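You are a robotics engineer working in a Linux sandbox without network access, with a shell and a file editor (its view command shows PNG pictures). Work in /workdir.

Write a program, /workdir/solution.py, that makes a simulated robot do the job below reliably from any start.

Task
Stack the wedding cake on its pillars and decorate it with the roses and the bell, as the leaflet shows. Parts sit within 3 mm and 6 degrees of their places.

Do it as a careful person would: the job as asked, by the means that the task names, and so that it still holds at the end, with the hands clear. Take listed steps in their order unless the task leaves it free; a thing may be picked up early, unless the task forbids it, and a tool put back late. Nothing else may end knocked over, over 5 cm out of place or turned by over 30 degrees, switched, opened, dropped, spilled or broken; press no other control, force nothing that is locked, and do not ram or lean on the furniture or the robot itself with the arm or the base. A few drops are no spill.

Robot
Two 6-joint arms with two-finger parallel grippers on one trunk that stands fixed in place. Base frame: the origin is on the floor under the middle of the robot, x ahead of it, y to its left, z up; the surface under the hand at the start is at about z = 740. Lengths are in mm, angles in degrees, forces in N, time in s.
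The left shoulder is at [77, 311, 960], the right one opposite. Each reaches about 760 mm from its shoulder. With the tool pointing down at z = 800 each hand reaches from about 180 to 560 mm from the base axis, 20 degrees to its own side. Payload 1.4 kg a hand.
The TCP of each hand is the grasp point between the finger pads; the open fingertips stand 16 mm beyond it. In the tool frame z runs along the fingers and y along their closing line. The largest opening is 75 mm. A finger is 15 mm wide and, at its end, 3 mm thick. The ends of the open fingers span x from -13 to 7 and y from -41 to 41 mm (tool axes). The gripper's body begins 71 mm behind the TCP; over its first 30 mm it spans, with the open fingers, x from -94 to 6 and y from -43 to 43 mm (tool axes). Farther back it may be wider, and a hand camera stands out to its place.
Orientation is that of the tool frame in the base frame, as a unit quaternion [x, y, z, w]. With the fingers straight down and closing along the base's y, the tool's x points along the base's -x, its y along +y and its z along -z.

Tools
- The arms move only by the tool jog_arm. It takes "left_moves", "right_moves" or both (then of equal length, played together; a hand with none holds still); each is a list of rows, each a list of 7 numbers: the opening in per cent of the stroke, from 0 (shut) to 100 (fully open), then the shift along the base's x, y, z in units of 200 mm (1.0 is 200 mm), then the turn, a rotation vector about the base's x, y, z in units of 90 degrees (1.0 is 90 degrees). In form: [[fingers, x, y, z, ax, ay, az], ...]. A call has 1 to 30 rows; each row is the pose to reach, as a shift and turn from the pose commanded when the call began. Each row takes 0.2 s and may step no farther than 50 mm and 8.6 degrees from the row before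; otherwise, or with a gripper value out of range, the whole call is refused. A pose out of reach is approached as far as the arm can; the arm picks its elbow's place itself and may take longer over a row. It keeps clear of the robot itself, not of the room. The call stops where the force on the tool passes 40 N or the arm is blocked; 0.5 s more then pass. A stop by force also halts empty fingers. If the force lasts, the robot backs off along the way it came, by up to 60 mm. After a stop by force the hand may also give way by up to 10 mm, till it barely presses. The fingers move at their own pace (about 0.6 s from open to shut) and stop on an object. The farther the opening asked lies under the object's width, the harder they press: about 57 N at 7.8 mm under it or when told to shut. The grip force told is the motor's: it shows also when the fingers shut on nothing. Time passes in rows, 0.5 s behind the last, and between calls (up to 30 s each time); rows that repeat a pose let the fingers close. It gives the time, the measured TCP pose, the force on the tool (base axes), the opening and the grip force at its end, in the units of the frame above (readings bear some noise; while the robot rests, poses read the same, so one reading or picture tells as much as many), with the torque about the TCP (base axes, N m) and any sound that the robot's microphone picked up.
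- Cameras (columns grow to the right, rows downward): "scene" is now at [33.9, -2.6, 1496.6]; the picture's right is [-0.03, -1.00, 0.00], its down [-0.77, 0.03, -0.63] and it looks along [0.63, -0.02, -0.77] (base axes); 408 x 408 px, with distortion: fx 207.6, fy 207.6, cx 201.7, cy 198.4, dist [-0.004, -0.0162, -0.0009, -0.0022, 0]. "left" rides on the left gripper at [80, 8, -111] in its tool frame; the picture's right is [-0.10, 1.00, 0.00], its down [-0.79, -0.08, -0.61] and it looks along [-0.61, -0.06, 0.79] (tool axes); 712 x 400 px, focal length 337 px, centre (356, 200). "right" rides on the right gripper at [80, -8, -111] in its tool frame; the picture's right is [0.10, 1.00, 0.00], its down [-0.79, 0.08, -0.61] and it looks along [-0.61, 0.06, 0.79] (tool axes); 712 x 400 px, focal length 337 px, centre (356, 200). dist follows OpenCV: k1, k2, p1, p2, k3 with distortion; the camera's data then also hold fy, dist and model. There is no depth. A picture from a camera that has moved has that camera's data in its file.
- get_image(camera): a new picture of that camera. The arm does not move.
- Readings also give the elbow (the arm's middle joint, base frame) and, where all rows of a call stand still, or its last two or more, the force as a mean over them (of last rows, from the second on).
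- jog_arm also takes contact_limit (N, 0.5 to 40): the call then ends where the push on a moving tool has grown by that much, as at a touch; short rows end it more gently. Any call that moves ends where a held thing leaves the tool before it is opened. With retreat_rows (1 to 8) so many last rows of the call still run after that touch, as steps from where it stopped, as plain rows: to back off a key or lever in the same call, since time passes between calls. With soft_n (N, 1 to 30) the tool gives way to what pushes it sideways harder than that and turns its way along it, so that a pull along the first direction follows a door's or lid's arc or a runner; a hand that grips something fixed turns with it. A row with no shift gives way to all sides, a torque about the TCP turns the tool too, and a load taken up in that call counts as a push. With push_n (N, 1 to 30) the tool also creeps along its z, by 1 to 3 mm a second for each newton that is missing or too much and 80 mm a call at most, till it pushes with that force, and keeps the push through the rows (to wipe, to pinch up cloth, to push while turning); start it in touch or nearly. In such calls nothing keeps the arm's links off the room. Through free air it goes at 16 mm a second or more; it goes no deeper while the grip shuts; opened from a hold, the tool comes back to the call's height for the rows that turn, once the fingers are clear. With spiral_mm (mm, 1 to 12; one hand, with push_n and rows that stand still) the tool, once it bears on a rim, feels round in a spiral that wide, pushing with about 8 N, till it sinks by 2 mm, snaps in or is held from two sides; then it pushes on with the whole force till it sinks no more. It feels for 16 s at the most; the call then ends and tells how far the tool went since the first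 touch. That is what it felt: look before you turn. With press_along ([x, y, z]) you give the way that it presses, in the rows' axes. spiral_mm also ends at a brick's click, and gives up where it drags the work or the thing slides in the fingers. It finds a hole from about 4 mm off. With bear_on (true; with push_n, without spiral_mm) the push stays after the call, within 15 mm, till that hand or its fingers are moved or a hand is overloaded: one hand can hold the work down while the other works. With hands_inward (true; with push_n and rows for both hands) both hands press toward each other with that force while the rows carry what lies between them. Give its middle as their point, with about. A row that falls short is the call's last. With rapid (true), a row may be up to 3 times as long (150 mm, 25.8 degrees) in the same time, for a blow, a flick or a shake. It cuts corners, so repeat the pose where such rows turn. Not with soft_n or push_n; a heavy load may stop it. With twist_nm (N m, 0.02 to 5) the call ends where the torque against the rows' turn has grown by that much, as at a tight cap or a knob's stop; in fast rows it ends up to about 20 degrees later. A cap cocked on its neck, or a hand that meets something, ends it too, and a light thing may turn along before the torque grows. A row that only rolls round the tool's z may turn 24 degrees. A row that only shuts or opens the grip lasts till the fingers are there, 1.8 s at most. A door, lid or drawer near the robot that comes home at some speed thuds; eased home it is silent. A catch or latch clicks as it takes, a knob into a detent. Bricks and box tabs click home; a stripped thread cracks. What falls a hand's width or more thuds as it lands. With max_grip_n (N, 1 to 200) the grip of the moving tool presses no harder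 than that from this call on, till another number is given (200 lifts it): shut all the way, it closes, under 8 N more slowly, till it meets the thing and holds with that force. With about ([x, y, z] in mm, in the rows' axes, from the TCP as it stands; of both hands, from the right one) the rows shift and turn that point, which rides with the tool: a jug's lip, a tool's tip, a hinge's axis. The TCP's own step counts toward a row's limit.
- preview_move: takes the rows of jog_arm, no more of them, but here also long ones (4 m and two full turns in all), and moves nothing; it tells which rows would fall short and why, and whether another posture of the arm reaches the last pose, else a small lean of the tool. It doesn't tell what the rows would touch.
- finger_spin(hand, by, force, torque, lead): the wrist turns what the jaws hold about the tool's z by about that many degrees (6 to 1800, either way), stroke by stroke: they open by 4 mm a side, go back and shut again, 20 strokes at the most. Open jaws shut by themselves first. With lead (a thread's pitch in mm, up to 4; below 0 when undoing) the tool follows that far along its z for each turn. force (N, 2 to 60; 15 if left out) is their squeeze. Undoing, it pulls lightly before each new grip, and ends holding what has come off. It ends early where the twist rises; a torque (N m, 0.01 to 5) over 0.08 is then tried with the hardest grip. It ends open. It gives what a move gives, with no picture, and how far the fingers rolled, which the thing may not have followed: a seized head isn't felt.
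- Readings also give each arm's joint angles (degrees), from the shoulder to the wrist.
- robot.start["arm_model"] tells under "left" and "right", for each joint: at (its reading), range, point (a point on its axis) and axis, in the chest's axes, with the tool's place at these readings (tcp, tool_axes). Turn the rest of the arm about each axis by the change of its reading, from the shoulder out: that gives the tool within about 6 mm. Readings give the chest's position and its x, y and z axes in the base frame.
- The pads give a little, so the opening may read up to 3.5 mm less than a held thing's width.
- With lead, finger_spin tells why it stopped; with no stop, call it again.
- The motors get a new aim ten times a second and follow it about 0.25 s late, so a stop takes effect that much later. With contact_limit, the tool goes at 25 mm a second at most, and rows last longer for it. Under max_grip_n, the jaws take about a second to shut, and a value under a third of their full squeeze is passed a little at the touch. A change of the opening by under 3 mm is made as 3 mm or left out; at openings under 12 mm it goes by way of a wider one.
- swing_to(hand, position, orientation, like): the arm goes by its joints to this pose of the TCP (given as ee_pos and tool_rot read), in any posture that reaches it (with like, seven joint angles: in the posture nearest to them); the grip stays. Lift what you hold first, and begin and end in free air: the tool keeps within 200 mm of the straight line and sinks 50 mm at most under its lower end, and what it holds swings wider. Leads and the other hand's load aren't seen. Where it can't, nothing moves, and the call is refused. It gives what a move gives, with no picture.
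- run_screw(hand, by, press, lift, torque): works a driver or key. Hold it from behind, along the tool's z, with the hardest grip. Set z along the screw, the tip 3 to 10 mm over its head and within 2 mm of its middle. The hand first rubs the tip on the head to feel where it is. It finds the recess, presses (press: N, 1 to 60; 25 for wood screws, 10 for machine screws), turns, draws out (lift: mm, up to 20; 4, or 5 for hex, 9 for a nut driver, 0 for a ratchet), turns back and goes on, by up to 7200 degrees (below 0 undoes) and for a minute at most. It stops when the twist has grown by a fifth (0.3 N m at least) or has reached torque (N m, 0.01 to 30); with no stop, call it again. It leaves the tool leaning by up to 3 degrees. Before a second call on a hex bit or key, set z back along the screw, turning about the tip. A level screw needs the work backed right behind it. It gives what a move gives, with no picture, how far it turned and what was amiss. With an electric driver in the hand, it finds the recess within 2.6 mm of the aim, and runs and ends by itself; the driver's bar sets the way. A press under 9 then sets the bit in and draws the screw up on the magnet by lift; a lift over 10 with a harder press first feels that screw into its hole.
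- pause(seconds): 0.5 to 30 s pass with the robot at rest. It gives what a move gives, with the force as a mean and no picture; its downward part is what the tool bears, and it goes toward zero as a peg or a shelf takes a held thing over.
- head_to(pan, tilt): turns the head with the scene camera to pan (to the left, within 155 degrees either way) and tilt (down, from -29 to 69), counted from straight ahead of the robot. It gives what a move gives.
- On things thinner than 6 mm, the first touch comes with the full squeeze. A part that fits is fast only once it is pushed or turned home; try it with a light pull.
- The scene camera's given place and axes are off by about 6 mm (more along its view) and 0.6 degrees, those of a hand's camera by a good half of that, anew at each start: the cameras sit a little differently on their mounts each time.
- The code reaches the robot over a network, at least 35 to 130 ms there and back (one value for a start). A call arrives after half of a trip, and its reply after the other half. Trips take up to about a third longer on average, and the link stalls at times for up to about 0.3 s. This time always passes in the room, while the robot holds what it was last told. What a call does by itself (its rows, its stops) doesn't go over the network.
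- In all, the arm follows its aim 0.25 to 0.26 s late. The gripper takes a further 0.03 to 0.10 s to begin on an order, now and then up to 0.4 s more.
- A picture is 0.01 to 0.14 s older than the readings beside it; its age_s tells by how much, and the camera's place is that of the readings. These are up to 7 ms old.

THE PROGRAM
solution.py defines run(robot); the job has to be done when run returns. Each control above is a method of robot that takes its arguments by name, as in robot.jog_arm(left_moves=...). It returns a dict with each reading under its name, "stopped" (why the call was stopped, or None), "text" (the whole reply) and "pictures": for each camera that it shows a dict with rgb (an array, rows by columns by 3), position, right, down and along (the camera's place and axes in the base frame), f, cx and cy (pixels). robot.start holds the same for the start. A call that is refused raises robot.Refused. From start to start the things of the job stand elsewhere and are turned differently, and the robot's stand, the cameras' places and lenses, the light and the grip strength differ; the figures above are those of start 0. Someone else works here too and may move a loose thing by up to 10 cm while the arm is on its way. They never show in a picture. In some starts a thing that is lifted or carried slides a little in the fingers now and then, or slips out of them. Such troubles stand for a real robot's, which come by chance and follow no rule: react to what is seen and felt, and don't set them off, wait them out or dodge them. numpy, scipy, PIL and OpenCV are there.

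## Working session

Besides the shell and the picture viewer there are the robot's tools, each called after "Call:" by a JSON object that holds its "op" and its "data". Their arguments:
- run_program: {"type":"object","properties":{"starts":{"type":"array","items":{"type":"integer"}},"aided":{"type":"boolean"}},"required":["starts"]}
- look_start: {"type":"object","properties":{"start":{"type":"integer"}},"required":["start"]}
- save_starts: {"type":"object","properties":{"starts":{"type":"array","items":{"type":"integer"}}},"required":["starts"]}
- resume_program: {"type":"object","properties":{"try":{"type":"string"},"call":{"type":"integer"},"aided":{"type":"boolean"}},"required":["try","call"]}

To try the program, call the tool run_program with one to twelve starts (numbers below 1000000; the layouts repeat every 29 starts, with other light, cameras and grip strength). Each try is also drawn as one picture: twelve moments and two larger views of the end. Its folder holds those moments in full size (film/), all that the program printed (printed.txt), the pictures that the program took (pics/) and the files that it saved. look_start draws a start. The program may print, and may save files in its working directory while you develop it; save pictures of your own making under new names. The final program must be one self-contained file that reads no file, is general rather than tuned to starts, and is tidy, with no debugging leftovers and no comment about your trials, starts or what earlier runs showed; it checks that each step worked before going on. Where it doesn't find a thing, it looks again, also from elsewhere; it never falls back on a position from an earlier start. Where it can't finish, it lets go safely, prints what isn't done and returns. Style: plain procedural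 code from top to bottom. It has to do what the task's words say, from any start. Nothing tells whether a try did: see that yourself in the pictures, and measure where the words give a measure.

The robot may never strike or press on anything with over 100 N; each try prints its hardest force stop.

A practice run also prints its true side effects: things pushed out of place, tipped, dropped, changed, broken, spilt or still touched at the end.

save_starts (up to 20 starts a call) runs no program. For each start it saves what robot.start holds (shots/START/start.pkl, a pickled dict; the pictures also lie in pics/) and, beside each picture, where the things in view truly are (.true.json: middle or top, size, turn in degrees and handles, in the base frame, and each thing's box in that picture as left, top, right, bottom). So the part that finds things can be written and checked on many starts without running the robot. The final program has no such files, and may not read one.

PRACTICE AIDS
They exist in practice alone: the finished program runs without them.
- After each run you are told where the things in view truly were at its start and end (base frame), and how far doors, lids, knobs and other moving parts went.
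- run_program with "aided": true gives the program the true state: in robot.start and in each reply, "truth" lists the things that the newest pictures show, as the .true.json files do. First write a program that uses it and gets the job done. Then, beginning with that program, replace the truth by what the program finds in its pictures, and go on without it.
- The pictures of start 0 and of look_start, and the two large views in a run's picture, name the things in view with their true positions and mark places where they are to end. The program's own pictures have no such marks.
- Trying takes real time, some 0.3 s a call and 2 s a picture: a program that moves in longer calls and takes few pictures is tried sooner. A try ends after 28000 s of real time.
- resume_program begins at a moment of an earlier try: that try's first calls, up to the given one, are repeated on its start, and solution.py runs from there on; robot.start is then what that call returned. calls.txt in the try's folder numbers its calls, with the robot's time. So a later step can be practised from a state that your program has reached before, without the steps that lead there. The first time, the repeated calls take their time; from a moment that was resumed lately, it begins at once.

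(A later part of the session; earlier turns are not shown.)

Call:
{"op": "run_program", "data": {"starts": [0], "aided": true}}

```text
start 0: the program ran to its end; ended at 35 s after 30 calls; force stops 0; side effects: none; picture: runs/003_start0/film.png
truly, at the start (base frame, mm): bottom tier middle [407.0, -27.0, 778.0], turned -91.0 degrees; middle tier middle [357.0, 212.0, 773.0], turned -93.0 degrees; top tier middle [365.0, -219.0, 768.0], turned -110.0 degrees; bell topper middle [486.0, -406.0, 778.0], turned -105.0 degrees; tall pillar middle [593.0, 307.0, 793.0], turned -83.0 degrees; short pillar middle [539.0, 300.0, 788.0], turned -83.0 degrees; tall pillar middle [599.0, 255.0, 793.0], turned -83.0 degrees; short pillar middle [546.0, 248.0, 788.0], turned -83.0 degrees; tall pillar middle [606.0, 204.0, 793.0], turned -83.0 degrees; short pillar middle [552.0, 197.0, 788.0], turned -83.0 degrees; tall pillar middle [612.0, 152.0, 793.0], turned -83.0 degrees; short pillar middle [559.0, 145.0, 788.0], turned -83.0 degrees; rose pick middle [575.0, -306.0, 770.0], turned -105.0 degrees; rose pick middle [502.0, -348.0, 770.0], turned -105.0 degrees; rose pick middle [533.0, -232.0, 770.0], turned -105.0 degrees; rose pick middle [560.0, -364.0, 770.0], turned -105.0 degrees
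truly, at the end (base frame, mm): bottom tier middle [407.0, -27.0, 778.0], turned -91.0 degrees; middle tier middle [357.0, 212.0, 773.0], turned -93.0 degrees; top tier middle [365.0, -219.0, 768.0], turned -110.0 degrees; bell topper middle [486.0, -406.0, 778.0], turned -105.0 degrees; tall pillar middle [593.0, 307.0, 793.0], turned -83.0 degrees; short pillar middle [539.0, 300.0, 788.0], turned -83.0 degrees; tall pillar middle [599.0, 255.0, 793.0], turned -83.0 degrees; short pillar middle [546.0, 248.0, 788.0], turned -83.0 degrees; tall pillar middle [606.0, 204.0, 793.0], turned -83.0 degrees; short pillar middle [552.0, 197.0, 788.0], turned -83.0 degrees; tall pillar middle [612.0, 152.0, 793.0], turned -83.0 degrees; short pillar middle [559.0, 145.0, 788.0], turned -83.0 degrees; rose pick middle [575.0, -306.0, 770.0], turned -105.0 degrees; rose pick middle [502.0, -348.0, 770.0], turned -105.0 degrees; rose pick middle [533.0, -232.0, 770.0], turned -105.0 degrees; rose pick middle [560.0, -364.0, 770.0], turned -105.0 degrees
: 0, "foot_top_z": [748.0, 793.0]}, {"name": "rose pick", "centre": [560.0, -364.0, 770.0], "size": [29.0, 29.0, 45.0], "yaw": -105.0, "tilt": 0, "foot_top_z": [748.0, 793.0]}]
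right cmd [ 600. -200.  920.] err [0.3 0.6 2.2] rot err [-0.14 -0.27  0.08] F [-15.6, -1.6, -4.1] w 75.0 J [11.5, 48.0, 0.0, 52.3, 50.0, 95.8, 9.9] t 5.0
right cmd [ 600. -200.  880.] err [ 0.2  0.1 -3.6] rot err [ 0.2   0.61 -0.16] F [4.4, -0.4, -1.2] w 75.0 J [12.7, 34.8, 0.0, 94.7, 1.7, 99.5, 8.6] t 6.6
right cmd [ 660. -120.  900.] err [-0.2 -1.2  4.3] rot err [ 0.03 -0.39  0.25] F [-11.5, -3.5, -1.9] w 75.0 J [18.7, 65.9, 0.0, 26.7, 48.6, 101.8, 14.3] t 8.2
right cmd [ 660. -250.  900.] err [-0.8 -0.7 -4. ] rot err [-0.28  0.27 -0.23] F [1.7, -0.3, 0.3] w 75.0 J [5.5, 52.8, 0.0, 53.3, 34.3, 93.9, 4.2] t 10.1
right cmd [ 520. -300.  900.] err [ 6.8  5.1 -1.8] rot err [-0.23 -2.64  0.23] F [-12.9, 0.0, -2.0] w 75.0 J [0.7, 62.5, 0.0, 28.0, 86.9, 90.2, 0.4] t 12.2
right cmd [ 500. -300.  830.] err [ 6.4  5.  -3.3] rot err [-0.23 -2.29  0.34] F [7.8, 0.0, 1.0] w 75.0 J [0.7, 53.7, 0.0, 61.0, 63.0, 90.3, 0.4] t 13.8
right cmd [ 400. -220.  850.] err [ 7.4  4.3 -1.7] rot err [ 0.11 -2.29  0.34] F [2.8, 0.7, 0.0] w 75.0 J [12.3, 31.3, 0.0, 94.7, 51.7, 90.4, 12.0] t 15.6
right cmd [ 400. -220.  900.] err [ 6.8  4.1 -3. ] rot err [ 0.11 -2.29  0.23] F [-6.5, -1.7, -2.7] w 75.0 J [12.3, 28.0, 0.0, 88.2, 61.5, 90.4, 12.1] t 17.0
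right cmd [440. -30. 900.] err [6.3 3.4 1. ] rot err [ 0.34 -2.75  0.34] F [9.5, 4.6, 1.2] w 75.0 J [32.9, 63.0, 0.0, 26.1, 88.3, 91.3, 32.5] t 19.3
right cmd [ 400. -300.  950.] err [ 9.9  2.3 -2.2] rot err [-0.46 -2.86  0.  ] F [3.0, 0.7, 0.9] w 75.0 J [0.5, 24.6, 0.0, 81.4, 71.1, 90.5, 0.6] t 21.9
left cmd [560. 230. 900.] err [-55.   42.6  15. ] rot err [ 0.   -0.46  0.  ] F [-16.5, 2.4, -3.4] w 75.0 J [3.2, 57.0, 0.0, 34.9, 87.8, 90.0, 3.2] t 24.7
left cmd [480. 230. 870.] err [-53.7  42.1  12.8] rot err [-0.08 -0.02 -0.14] F [0.1, 1.9, -1.6] w 75.0 J [4.9, 8.2, 0.0, 121.0, 20.8, 92.3, 4.1] t 26.7
left cmd [380. 210. 870.] err [-55.3  43.1  15.4] rot err [ 0.34 -0.23 -0.23] F [-3.0, 1.0, 0.3] w 75.0 J [8.8, 12.4, 0.0, 112.8, 54.7, 90.3, 8.6] t 28.7
left cmd [300. 400. 870.] err [-56.8  42.1  14.7] rot err [ 0.69  0.46 -0.11] F [-2.8, -1.7, -1.5] w 75.0 J [-31.5, 3.4, 0.0, 123.4, 53.2, 90.8, -31.6] t 30.9
left cmd [360. 340. 790.] err [-56.6  44.7  16.8] rot err [0.98 0.84 3.13] F [-5.8, -3.0, 1.1] w 75.0 J [-27.6, 18.0, 0.0, 126.8, 48.8, 64.1, -117.3] t 34.4
```

```bash
cd /workdir/runs/003_start0 && ls . pics film; cat calls.txt | cut -c1-250; cut -c1-400 printed.txt | head -70
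```

```text
.:
calls.txt
film
film.png
pics
printed.txt
solution.py

film:
00_0s.png
01_5s.png
02_5s.png
03_10s.png
04_16s.png
05_22s.png
06_22s.png
07_29s.png
08_34s.png
09_35s.png
10_35s.png
11_35s.png

pics:
000_left.json
000_left.png
000_right.json
000_right.png
000_scene.json
000_scene.png
002_right.json
002_right.png
005_right.json
005_right.png
007_right.json
007_right.png
009_right.json
009_right.png
012_right.json
012_right.png
014_right.json
014_right.png
016_right.json
016_right.png
019_right.json
019_right.png
022_right.json
022_right.png
026_left.json
026_left.png
028_left.json
028_left.png
031_left.json
031_left.png
035_left.json
035_left.png
036_scene.json
036_scene.png
1 3.0 s jog_arm
2 3.2 s get_image
3 5.0 s jog_arm
4 5.2 s get_image
5 6.6 s jog_arm
6 6.8 s get_image
7 8.2 s jog_arm
8 8.4 s get_image
9 10.1 s jog_arm
10 10.2 s get_image
11 12.2 s jog_arm
12 12.3 s get_image
13 13.8 s jog_arm
14 13.9 s get_image
15 15.6 s jog_arm
16 15.8 s get_image
17 17.0 s jog_arm
18 19.3 s jog_arm
19 19.4 s get_image
20 21.9 s jog_arm
21 24.7 s jog_arm
22 24.9 s get_image
23 26.7 s jog_arm
24 26.9 s get_image
25 28.7 s jog_arm
26 28.9 s get_image
27 30.9 s jog_arm
28 34.4 s jog_arm
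29 34.5 s get_image
30 34.7 s get_image
['stopped', 'text', 'time_s', 'left_ee_pos', 'left_tool_rot', 'left_force', 'left_moment', 'left_width', 'left_grasp_force', 'left_joint angles', 'left_elbow', 'right_ee_pos', 'right_tool_rot', 'right_force', 'right_moment', 'right_width', 'right_grasp_force', 'right_joint angles', 'right_elbow', 'chest position', 'chest axes', 'head pan, tilt', 'truth', 'pictures', 'arm_model']
[{"name": "bottom tier", "centre": [407.0, -27.0, 778.0], "size": [236.0, 236.0, 77.0], "yaw": -91.0, "tilt": 0, "foot_top_z": [740.0, 817.0]}, {"name": "middle tier", "centre": [357.0, 212.0, 773.0], "size": [144.0, 144.0, 66.0], "yaw": -93.0, "tilt": 0, "foot_top_z": [740.0, 806.0]}, {"name": "top tier", "centre": [365.0, -219.0, 768.0], "size": [84.0, 84.0, 56.0], "yaw": -110.0, "tilt": 0, "foo
right cmd [ 480. -200. 1000.] err [-1.9  0.2  0.7] rot err [0.13 0.09 0.39] F [-3.3, -1.1, -2.0] w 75.0 J [14.9, 17.4, 0.0, 81.9, 51.6, 97.1, 12.7] t 3.0
time_s: 3.0
left_ee_pos: [268.3, 458.9, 984.6]
left_tool_rot: [-0.001, 1.0, 0.008, 0.001]
left_force: [-0.4, -0.3, 0.4]
left_moment: [-0.02, 0.0, -0.02]
left_width: 75.0
left_grasp_force: 0.0
left_joint angles: [-31.8, 5.2, 0.0, 98.1, 76.2, 90.7, -31.7]
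left_elbow: [97.0, 322.8, 1222.9]
right_ee_pos: [478.1, -199.8, 1000.7]
right_tool_rot: [-0.003, 0.966, 0.002, 0.258]
right_force: [-3.3, -1.1, -2.0]
right_moment: [0.06, 0.0, 0.05]
right_width: 75.0
right_grasp_force: 0.0
right_joint angles: [14.9, 17.4, 0.0, 81.9, 51.6, 97.1, 12.7]
right_elbow: [155.9, -275.0, 1212.1]
right joints allow a turn about the tool's z of: [100.0, -130.0]
chest position: [0.1, 0.0, 960.1]
chest axes: [[1.0, 0.0, 0.0], [0.0, 1.0, 0.0], [0.0, 0.0, 1.0]]
head pan, tilt: [-1.9, 50.7]
dict_keys([])
taken
[{"name": "bottom tier", "centre": [407.0, -27.0, 778.0], "size": [236.0, 236.0, 77.0], "yaw": -91.0, "tilt": 0, "foot_top_z": [740.0, 817.0]}, {"name": "middle tier", "centre": [357.0, 212.0, 773.0], "size": [144.0, 144.0, 66.0], "yaw": -93.0, "tilt": 0, "foot_top_z": [740.0, 806.0]}, {"name": "top tier", "centre": [365.0, -219.0, 768.0], "size": [84.0, 84.0, 56.0], "yaw": -110.0, "tilt": 0, "foo
right cmd [ 600. -200.  920.] err [0.3 0.6 2.2] rot err [-0.14 -0.27  0.08] F [-15.6, -1.6, -4.1] w 75.0 J [11.5, 48.0, 0.0, 52.3, 50.0, 95.8, 9.9] t 5.0
right cmd [ 600. -200.  880.] err [ 0.2  0.1 -3.6] rot err [ 0.2   0.61 -0.16] F [4.4, -0.4, -1.2] w 75.0 J [12.7, 34.8, 0.0, 94.7, 1.7, 99.5, 8.6] t 6.6
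right cmd [ 660. -120.  900.] err [-0.2 -1.2  4.3] rot err [ 0.03 -0.39  0.25] F [-11.5, -3.5, -1.9] w 75.0 J [18.7, 65.9, 0.0, 26.7, 48.6, 101.8, 14.3] t 8.2
right cmd [ 660. -250.  900.] err [-0.8 -0.7 -4. ] rot err [-0.28  0.27 -0.23] F [1.7, -0.3, 0.3] w 75.0 J [5.5, 52.8, 0.0, 53.3, 34.3, 93.9, 4.2] t 10.1
right cmd [ 520. -300.  900.] err [ 6.8  5.1 -1.8] rot err [-0.23 -2.64  0.23] F [-12.9, 0.0, -2.0] w 75.0 J [0.7, 62.5, 0.0, 28.0, 86.9, 90.2, 0.4] t 12.2
right cmd [ 500. -300.  830.] err [ 6.4  5.  -3.3] rot err [-0.23 -2.29  0.34] F [7.8, 0.0, 1.0] w 75.0 J [0.7, 53.7, 0.0, 61.0, 63.0, 90.3, 0.4] t 13.8
right cmd [ 400. -220.  850.] err [ 7.4  4.3 -1.7] rot err [ 0.11 -2.29  0.34] F [2.8, 0.7, 0.0] w 75.0 J [12.3, 31.3, 0.0, 94.7, 51.7, 90.4, 12.0] t 15.6
right cmd [ 400. -220.  900.] err [ 6.8  4.1 -3. ] rot err [ 0.11 -2.29  0.23] F [-6.5, -1.7, -2.7] w 75.0 J [12.3, 28.0, 0.0, 88.2, 61.5, 90.4, 12.1] t 17.0
right cmd [440. -30. 900.] err [6.3 3.4 1. ] rot err [ 0.34 -2.75  0.34] F [9.5, 4.6, 1.2] w 75.0 J [32.9, 63.0, 0.0, 26.1, 88.3, 91.3, 32.5] t 19.3
right cmd [ 400. -300.  950.] err [ 9.9  2.3 -2.2] rot err [-0.46 -2.86  0.  ] F [3.0, 0.7, 0.9] w 75.0 J [0.5, 24.6, 0.0, 81.4, 71.1, 90.5, 0.6] t 21.9
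left cmd [560. 230. 900.] err [-55.   42.6  15. ] rot err [ 0.   -0.46  0.  ] F [-16.5, 2.4, -3.4] w 75.0 J [3.2, 57.0, 0.0, 34.9, 87.8, 90.0, 3.2] t 24.7
left cmd [480. 230. 870.] err [-53.7  42.1  12.8] rot err [-0.08 -0.02 -0.14] F [0.1, 1.9, -1.6] w 75.0 J [4.9, 8.2, 0.0, 121.0, 20.8, 92.3, 4.1] t 26.7
left cmd [380. 210. 870.] err [-55.3  43.1  15.4] rot err [ 0.34 -0.23 -0.23] F [-3.0, 1.0, 0.3] w 75.0 J [8.8, 12.4, 0.0, 112.8, 54.7, 90.3, 8.6] t 28.7
left cmd [300. 400. 870.] err [-56.8  42.1  14.7] rot err [ 0.69  0.46 -0.11] F [-2.8, -1.7, -1.5] w 75.0 J [-31.5, 3.4, 0.0, 123.4, 53.2, 90.8, -31.6] t 30.9
left cmd [360. 340. 790.] err [-56.6  44.7  16.8] rot err [0.98 0.84 3.13] F [-5.8, -3.0, 1.1] w 75.0 J [-27.6, 18.0, 0.0, 126.8, 48.8, 64.1, -117.3] t 34.4
```

View /workdir/runs/003_start0/film.png

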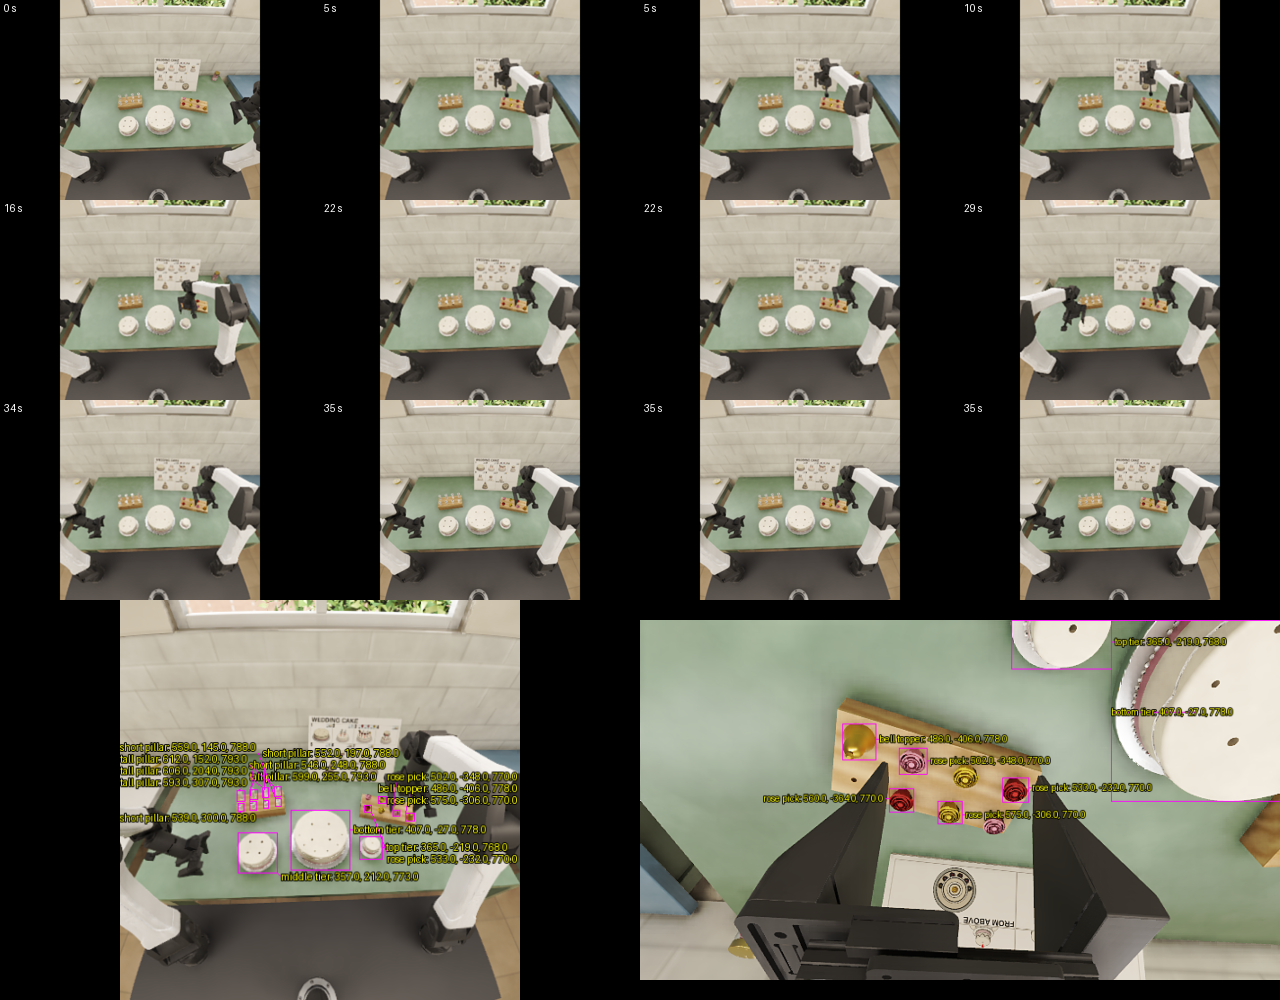

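```bash
cd /workdir && cat > dev/mont.py <<'EOF'
import sys,cv2,numpy as np
# usage: mont.py out cols scale rot files...
out,cols,scale,rot=sys.argv[1],int(sys.argv[2]),float(sys.argv[3]),int(sys.argv[4])
ims=[]
for f in sys.argv[5:]:
    im=cv2.imread(f)
    if rot: im=im[::-1,::-1]
    im=cv2.resize(im,None,fx=scale,fy=scale,interpolation=cv2.INTER_CUBIC if scale>1 else cv2.INTER_AREA)
    cv2.putText(im,f.split('/')[-1][:-4],(4,14),0,0.5,(255,0,0),1)
    ims.append(im)
H=max(i.shape[0] for i in ims);W=max(i.shape[1] for i in ims)
ims=[cv2.copyMakeBorder(i,0,H-i.shape[0],0,W-i.shape[1],0) for i in ims]
while len(ims)%cols: ims.append(np.zeros_like(ims[0]))
cv2.imwrite(out,np.vstack([np.hstack(ims[i:i+cols]) for i in range(0,len(ims),cols)]))
EOF
P=runs/003_start0/pics; python3 dev/mont.py tmp/m.png 2 1 1 $P/002_right.png $P/005_right.png $P/007_right.png $P/009_right.png $P/012_right.png $P/014_right.png;  python3 dev/mont.py tmp/m2.png 2 1 1 $P/016_right.png $P/019_right.png $P/022_right.png $P/026_left.png $P/028_left.png $P/031_left.png $P/035_left.png
```

```text
(no output)
```

View /workdir/tmp/m.png

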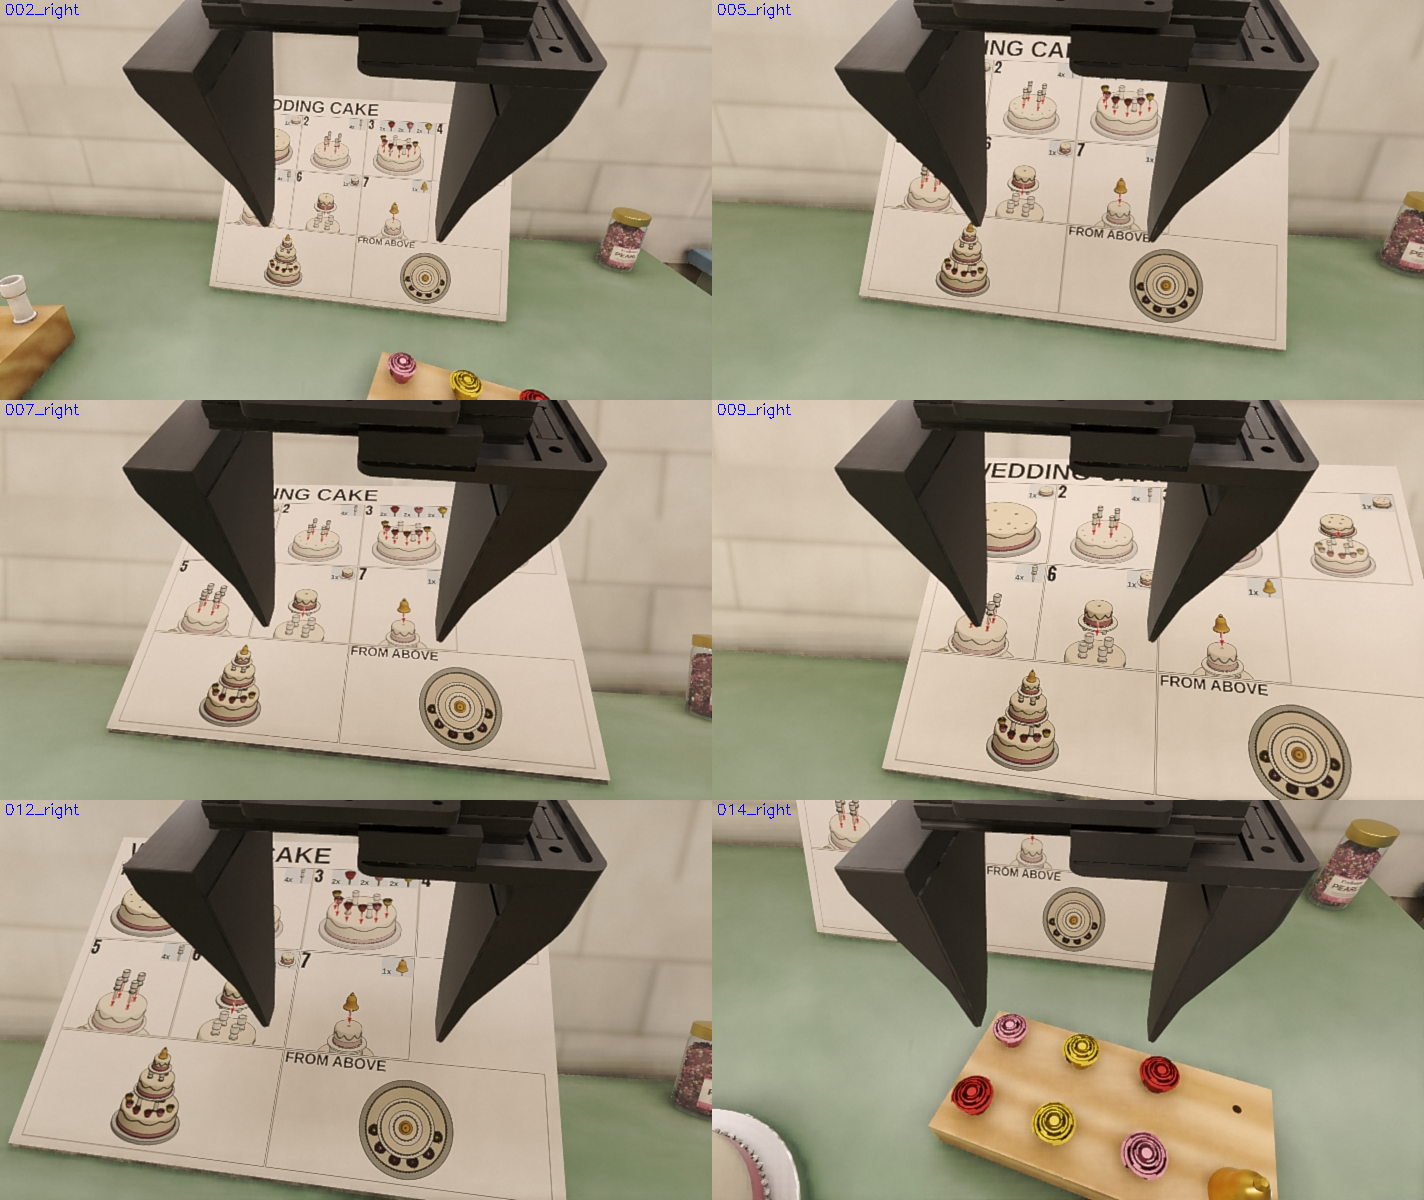

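View /workdir/tmp/m2.png

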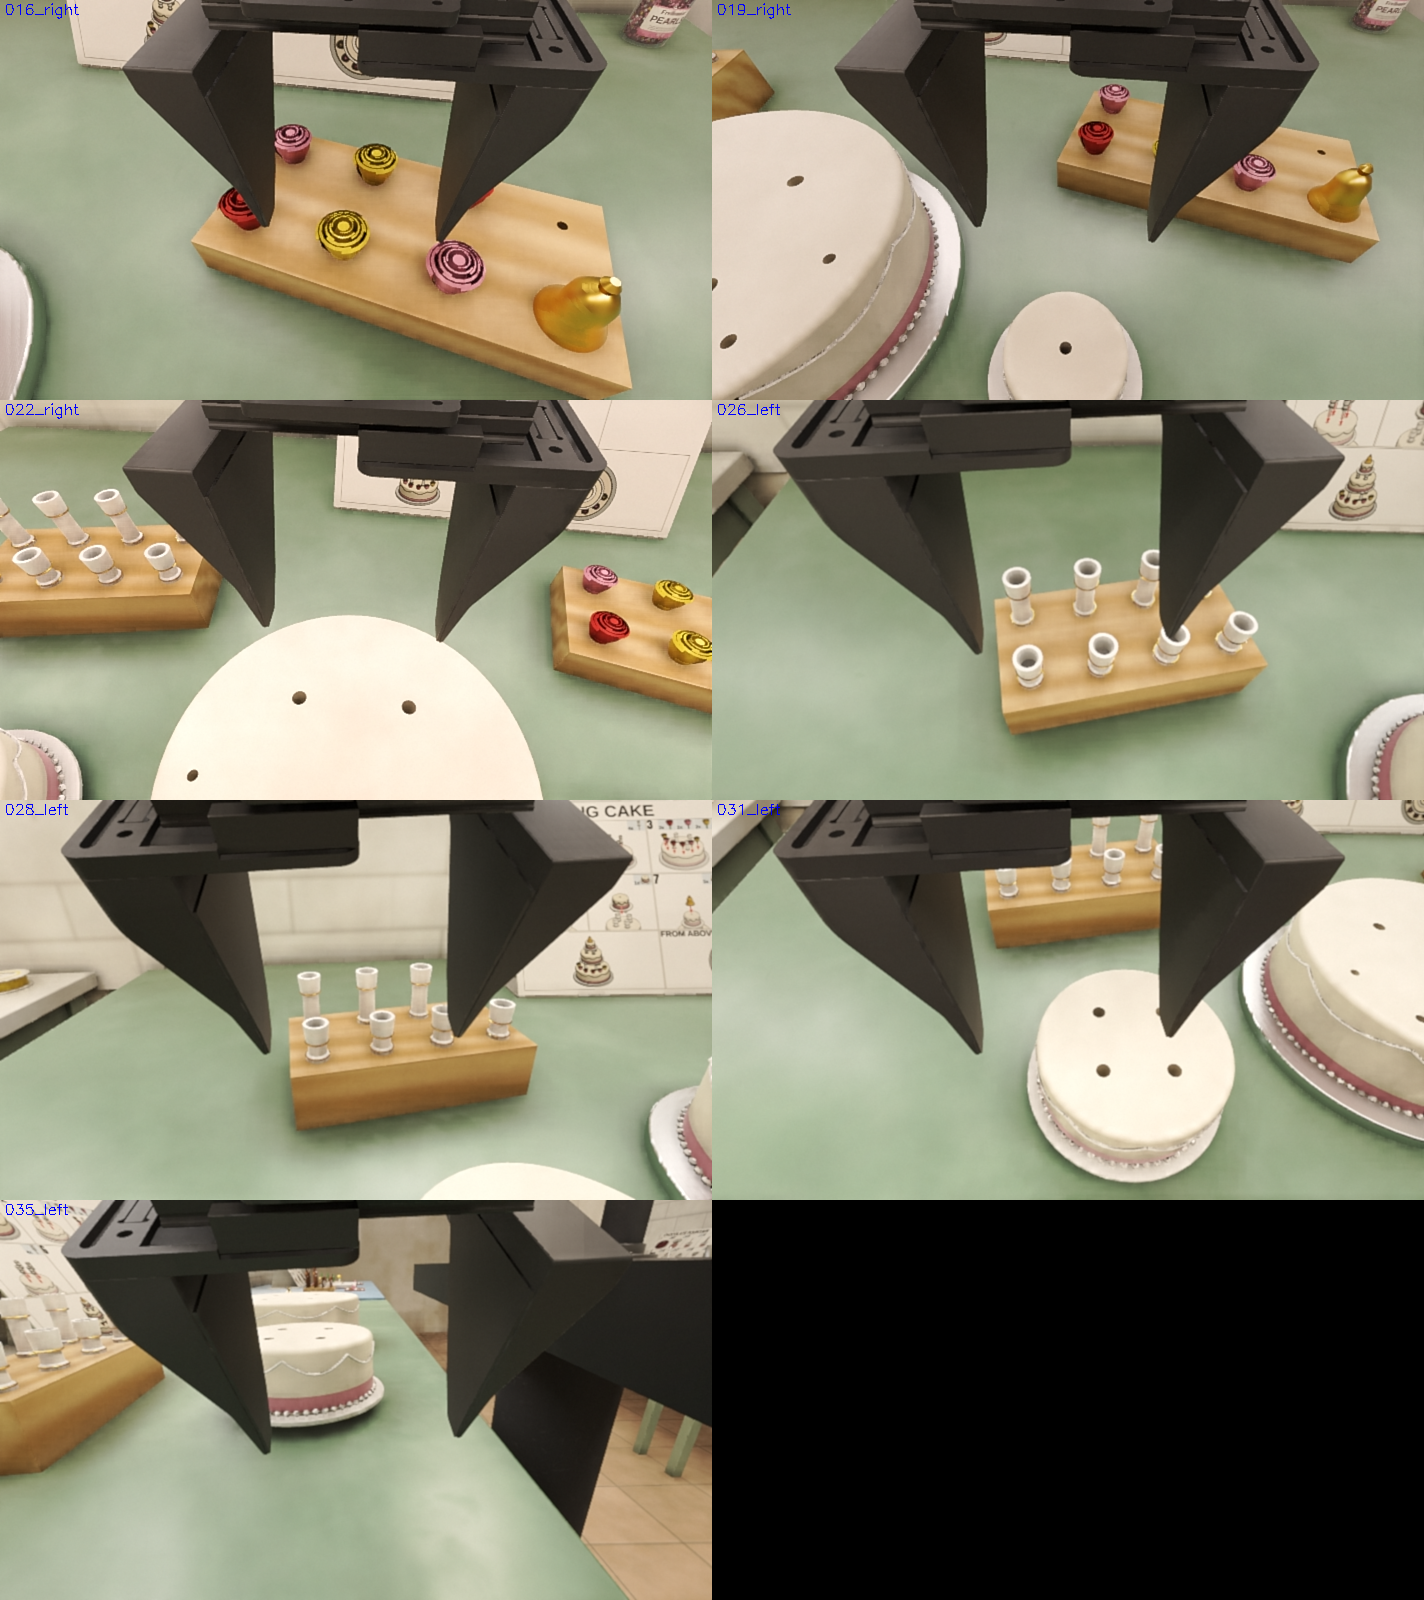

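```bash
cd /workdir && python3 -c "
import cv2,numpy as np
P='runs/003_start0/pics/'
def c(f,x0,y0,x1,y1,s):
    im=cv2.imread(P+f)[::-1,::-1]
    return cv2.resize(im[y0:y1,x0:x1],None,fx=s,fy=s,interpolation=cv2.INTER_CUBIC)
a=c('012_right.png',295,60,435,160,5); b=c('012_right.png',335,275,475,385,5)[:500]
d=c('009_right.png',240,265,380,375,5)[:500]; e=c('009_right.png',560,80,700,180,5)
f=c('009_right.png',320,170,460,270,5); g=c('035_left.png',250,110,390,240,5)[150:]
cv2.imwrite('tmp/m.png',np.vstack([np.hstack([a,b]),np.hstack([d,e]),np.hstack([f,g])]))
"
```

```text
(no output)
```

View /workdir/tmp/m.png

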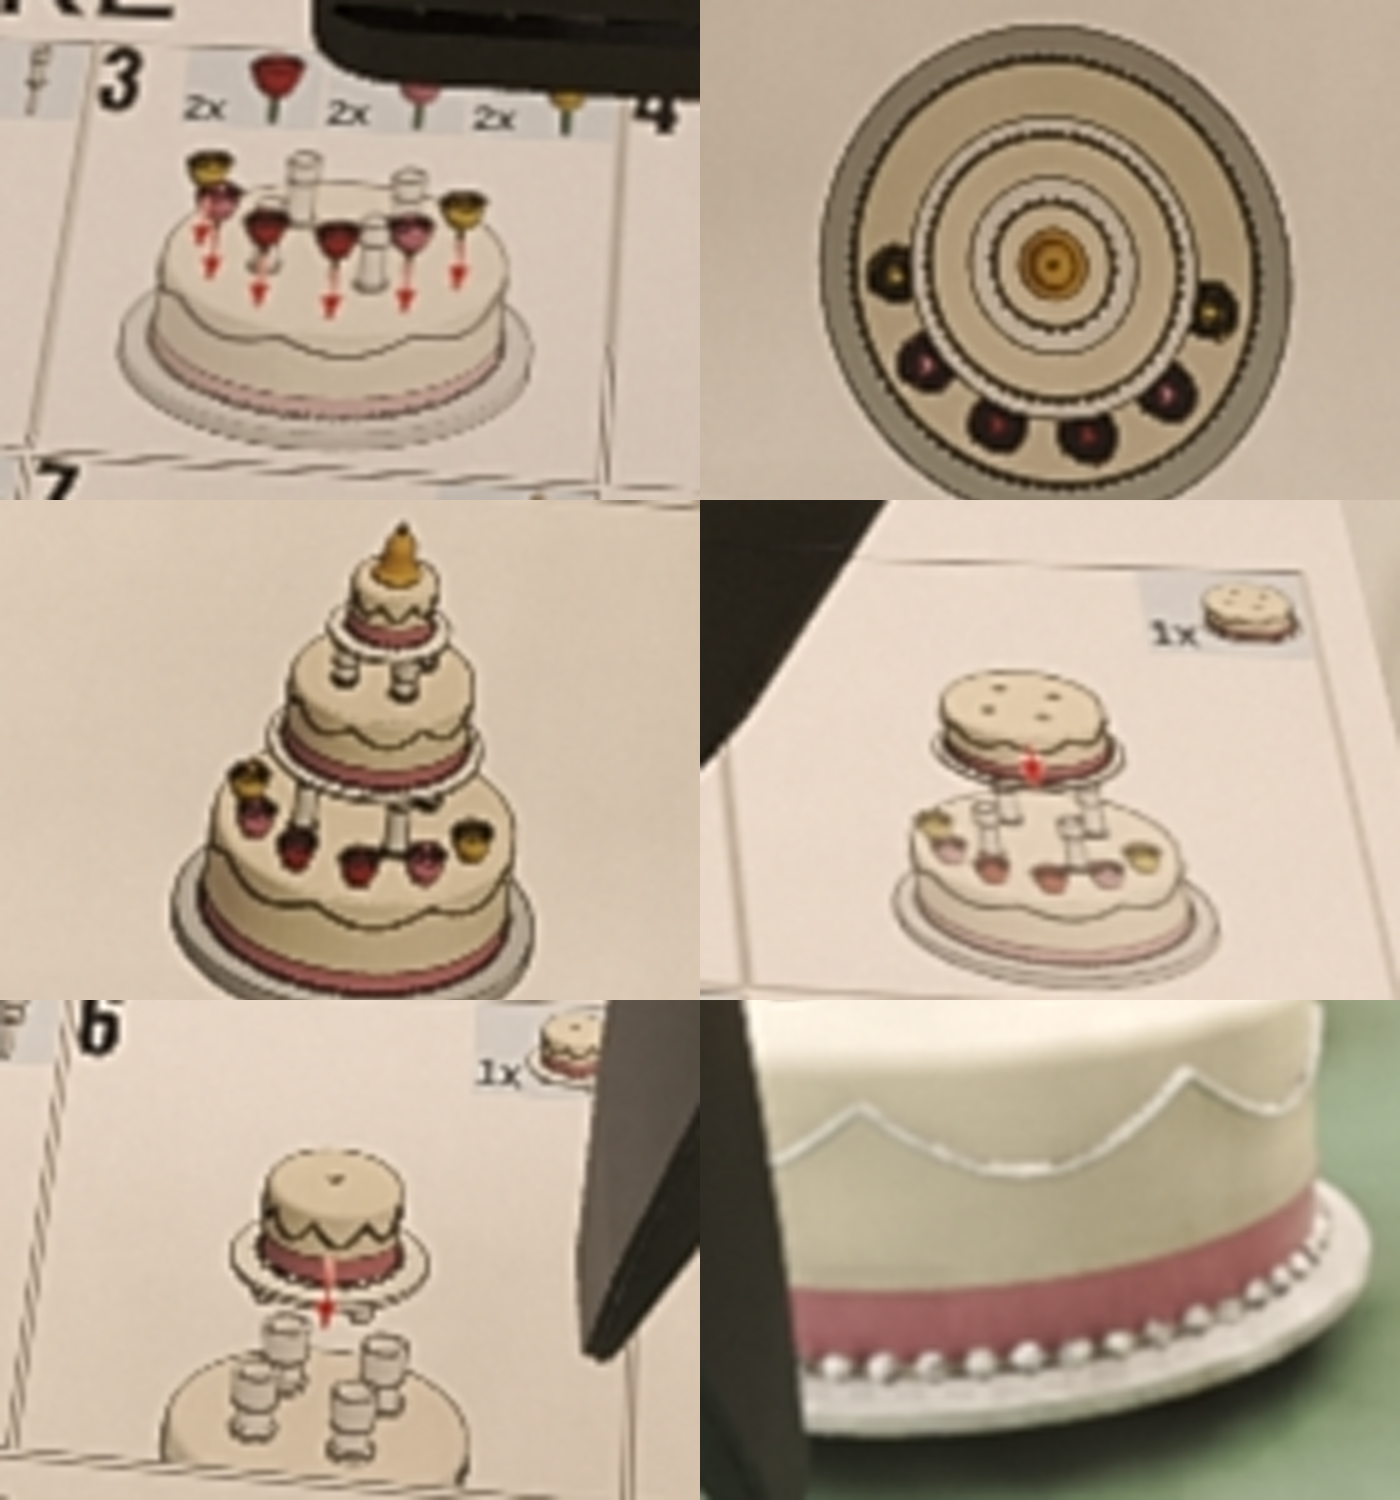

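```bash
cd /workdir && cat > dev/lib1.py <<'EOF'
import numpy as np, cv2, json, pickle
from scipy.spatial.transform import Rotation as Rot
DOWN = Rot.from_quat([0,1,0,0]).as_matrix()
S = {}
LOG=[]
J=[0,1,3,4,5,6]
def rv(w): return cv2.Rodrigues(np.asarray(w,float))[0]
def vr(R): return Rot.from_matrix(R).as_rotvec()
def orient(yaw=0,pitch=0,roll=0):
    return rv([0,0,np.radians(yaw)])@rv([0,-np.radians(pitch),0])@rv([np.radians(roll),0,0])@DOWN
def model(start,h):
    m=start['arm_model'][h]
    ax=np.array(m['axis'])[J]; ax/=np.linalg.norm(ax,axis=1)[:,None]
    U,_,Vt=np.linalg.svd(np.array(m['tool_axes']).T)
    return dict(at=np.radians(np.array(m['at'])[J]),rng=np.radians(np.array(m['range'])[J]),pt=np.array(m['point'])[J]+[0,0,960],ax=ax,tcp=np.array(m['tcp'])+[0,0,960],R=U@Vt)
def fk(m,q,jac=False):
    R=np.eye(3); t=np.zeros(3); A=[];P=[]
    for i in range(6):
        A.append(R@m['ax'][i]); P.append(R@m['pt'][i]+t)
        Ri=rv(m['ax'][i]*(q[i]-m['at'][i])); t=R@(m['pt'][i]-Ri@m['pt'][i])+t; R=R@Ri
    p=R@m['tcp']+t
    if jac:
        A=np.array(A);P=np.array(P)
        return p,R@m['R'],np.vstack([np.cross(A,p-P).T,A.T])
    return p,R@m['R']
def ik(m,p,R,q0):
    q=np.array(q0,float)
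    for _ in range(40):
        pp,RR,Jm=fk(m,q,True)
        e=np.r_[p-pp,200*vr(R@RR.T)]; Jm[3:]*=200
        if np.linalg.norm(e)<0.01: break
        d=np.linalg.solve(Jm.T@Jm+25*np.eye(6),Jm.T@e)
        q=np.clip(q+d*min(1,0.4/np.abs(d).max()),m['rng'][:,0],m['rng'][:,1])
    return q,np.linalg.norm(e)
def init(robot):
    S['robot']=robot; S['last']=robot.start
    for h in ('left','right'):
        p,R=pose(h)
        S[h]=dict(p=p,R=R,g=100.,m=model(robot.start,h))
def pose(h):
    l=S['last']; return np.array(l[h+'_ee_pos'],float), Rot.from_quat(l[h+'_tool_rot']).as_matrix()
def joints(h): return np.radians(np.array(S['last'][h+'_joint angles'])[J])
def log(kind,res,**kw):
    d={k:v for k,v in res.items() if k not in('pictures',)}
    d['pictures']={c:dict(p) for c,p in res['pictures'].items()}
    d['kind']=kind; d['cmd']={h:(S[h]['p'].copy(),S[h]['R'].copy()) for h in('left','right')}; d.update(kw); LOG.append(d)
def save():
    pickle.dump(dict(start=S['robot'].start,log=LOG),open('log.pkl','wb'))
def go(h,p=None,R=None,g=None,step=35,astep=7,hold=1,quiet=False,tag=None,**kw):
    c=S[h]
    p=c['p'] if p is None else np.array(p,float); R=c['R'] if R is None else R
    if g is not None: c['g']=g
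    q,e=ik(c['m'],p,R,joints(h))
    if e>1: print('UNREACHABLE',h,p,np.degrees(q).round(),e); return None
    while True:
        d=p-c['p']; w=np.degrees(vr(R@c['R'].T))
        n=int(max(1,np.ceil(np.linalg.norm(d)/step),np.ceil(np.linalg.norm(w)/astep)))
        m=min(n,30-hold)
        rows=[[c['g'],*(d*i/n/200),*(w*i/n/90)] for i in range(1,m+1)]
        if m==n: rows+=[rows[-1]]*hold
        res=S['robot'].jog_arm(**{h+'_moves':[[float(x) for x in q] for q in rows]},**kw)
        S['last']=res
        c['p']=c['p']+d*m/n; c['R']=rv(np.radians(w*m/n))@c['R']
        log('go',res,hand=h,tag=tag)
        extra=[l for l in res['text'].split('\n') if not l.startswith(('left','right','time','chest','head'))]
        if extra: print('TEXT',extra)
        if res['stopped']: print('STOPPED',res['stopped']); c['p'],c['R']=pose(h); break
        if m==n: break
    mp,mR=pose(h)
    if not quiet: print(h,'cmd',p.round(1),'err',(mp-p).round(1),'rot err',np.degrees(vr(mR@R.T)).round(2),'F',res[h+'_force'],'w',res[h+'_width'],'J',res[h+'_joint angles'], 't',res['time_s'])
    return res
def pic(cam,tag=None):
    res=S['robot'].get_image(camera=cam); log('pic',res,tag=tag,last={k:v for k,v in S['last'].items() if k!='pictures'}); return res
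EOF
cat dev/lib1.py > solution.py; cat >> solution.py <<'EOF'
def run(robot):
    init(robot)
    go('right',[400,-300,1000],orient(0,20))
    go('right',[520,-200,940],orient(0,35)); r=pic('right'); print(r.keys())
    go('right',[570,-200,980],orient(0,55)); pic('right')
    save()
EOF
```

```text
(no output)
```

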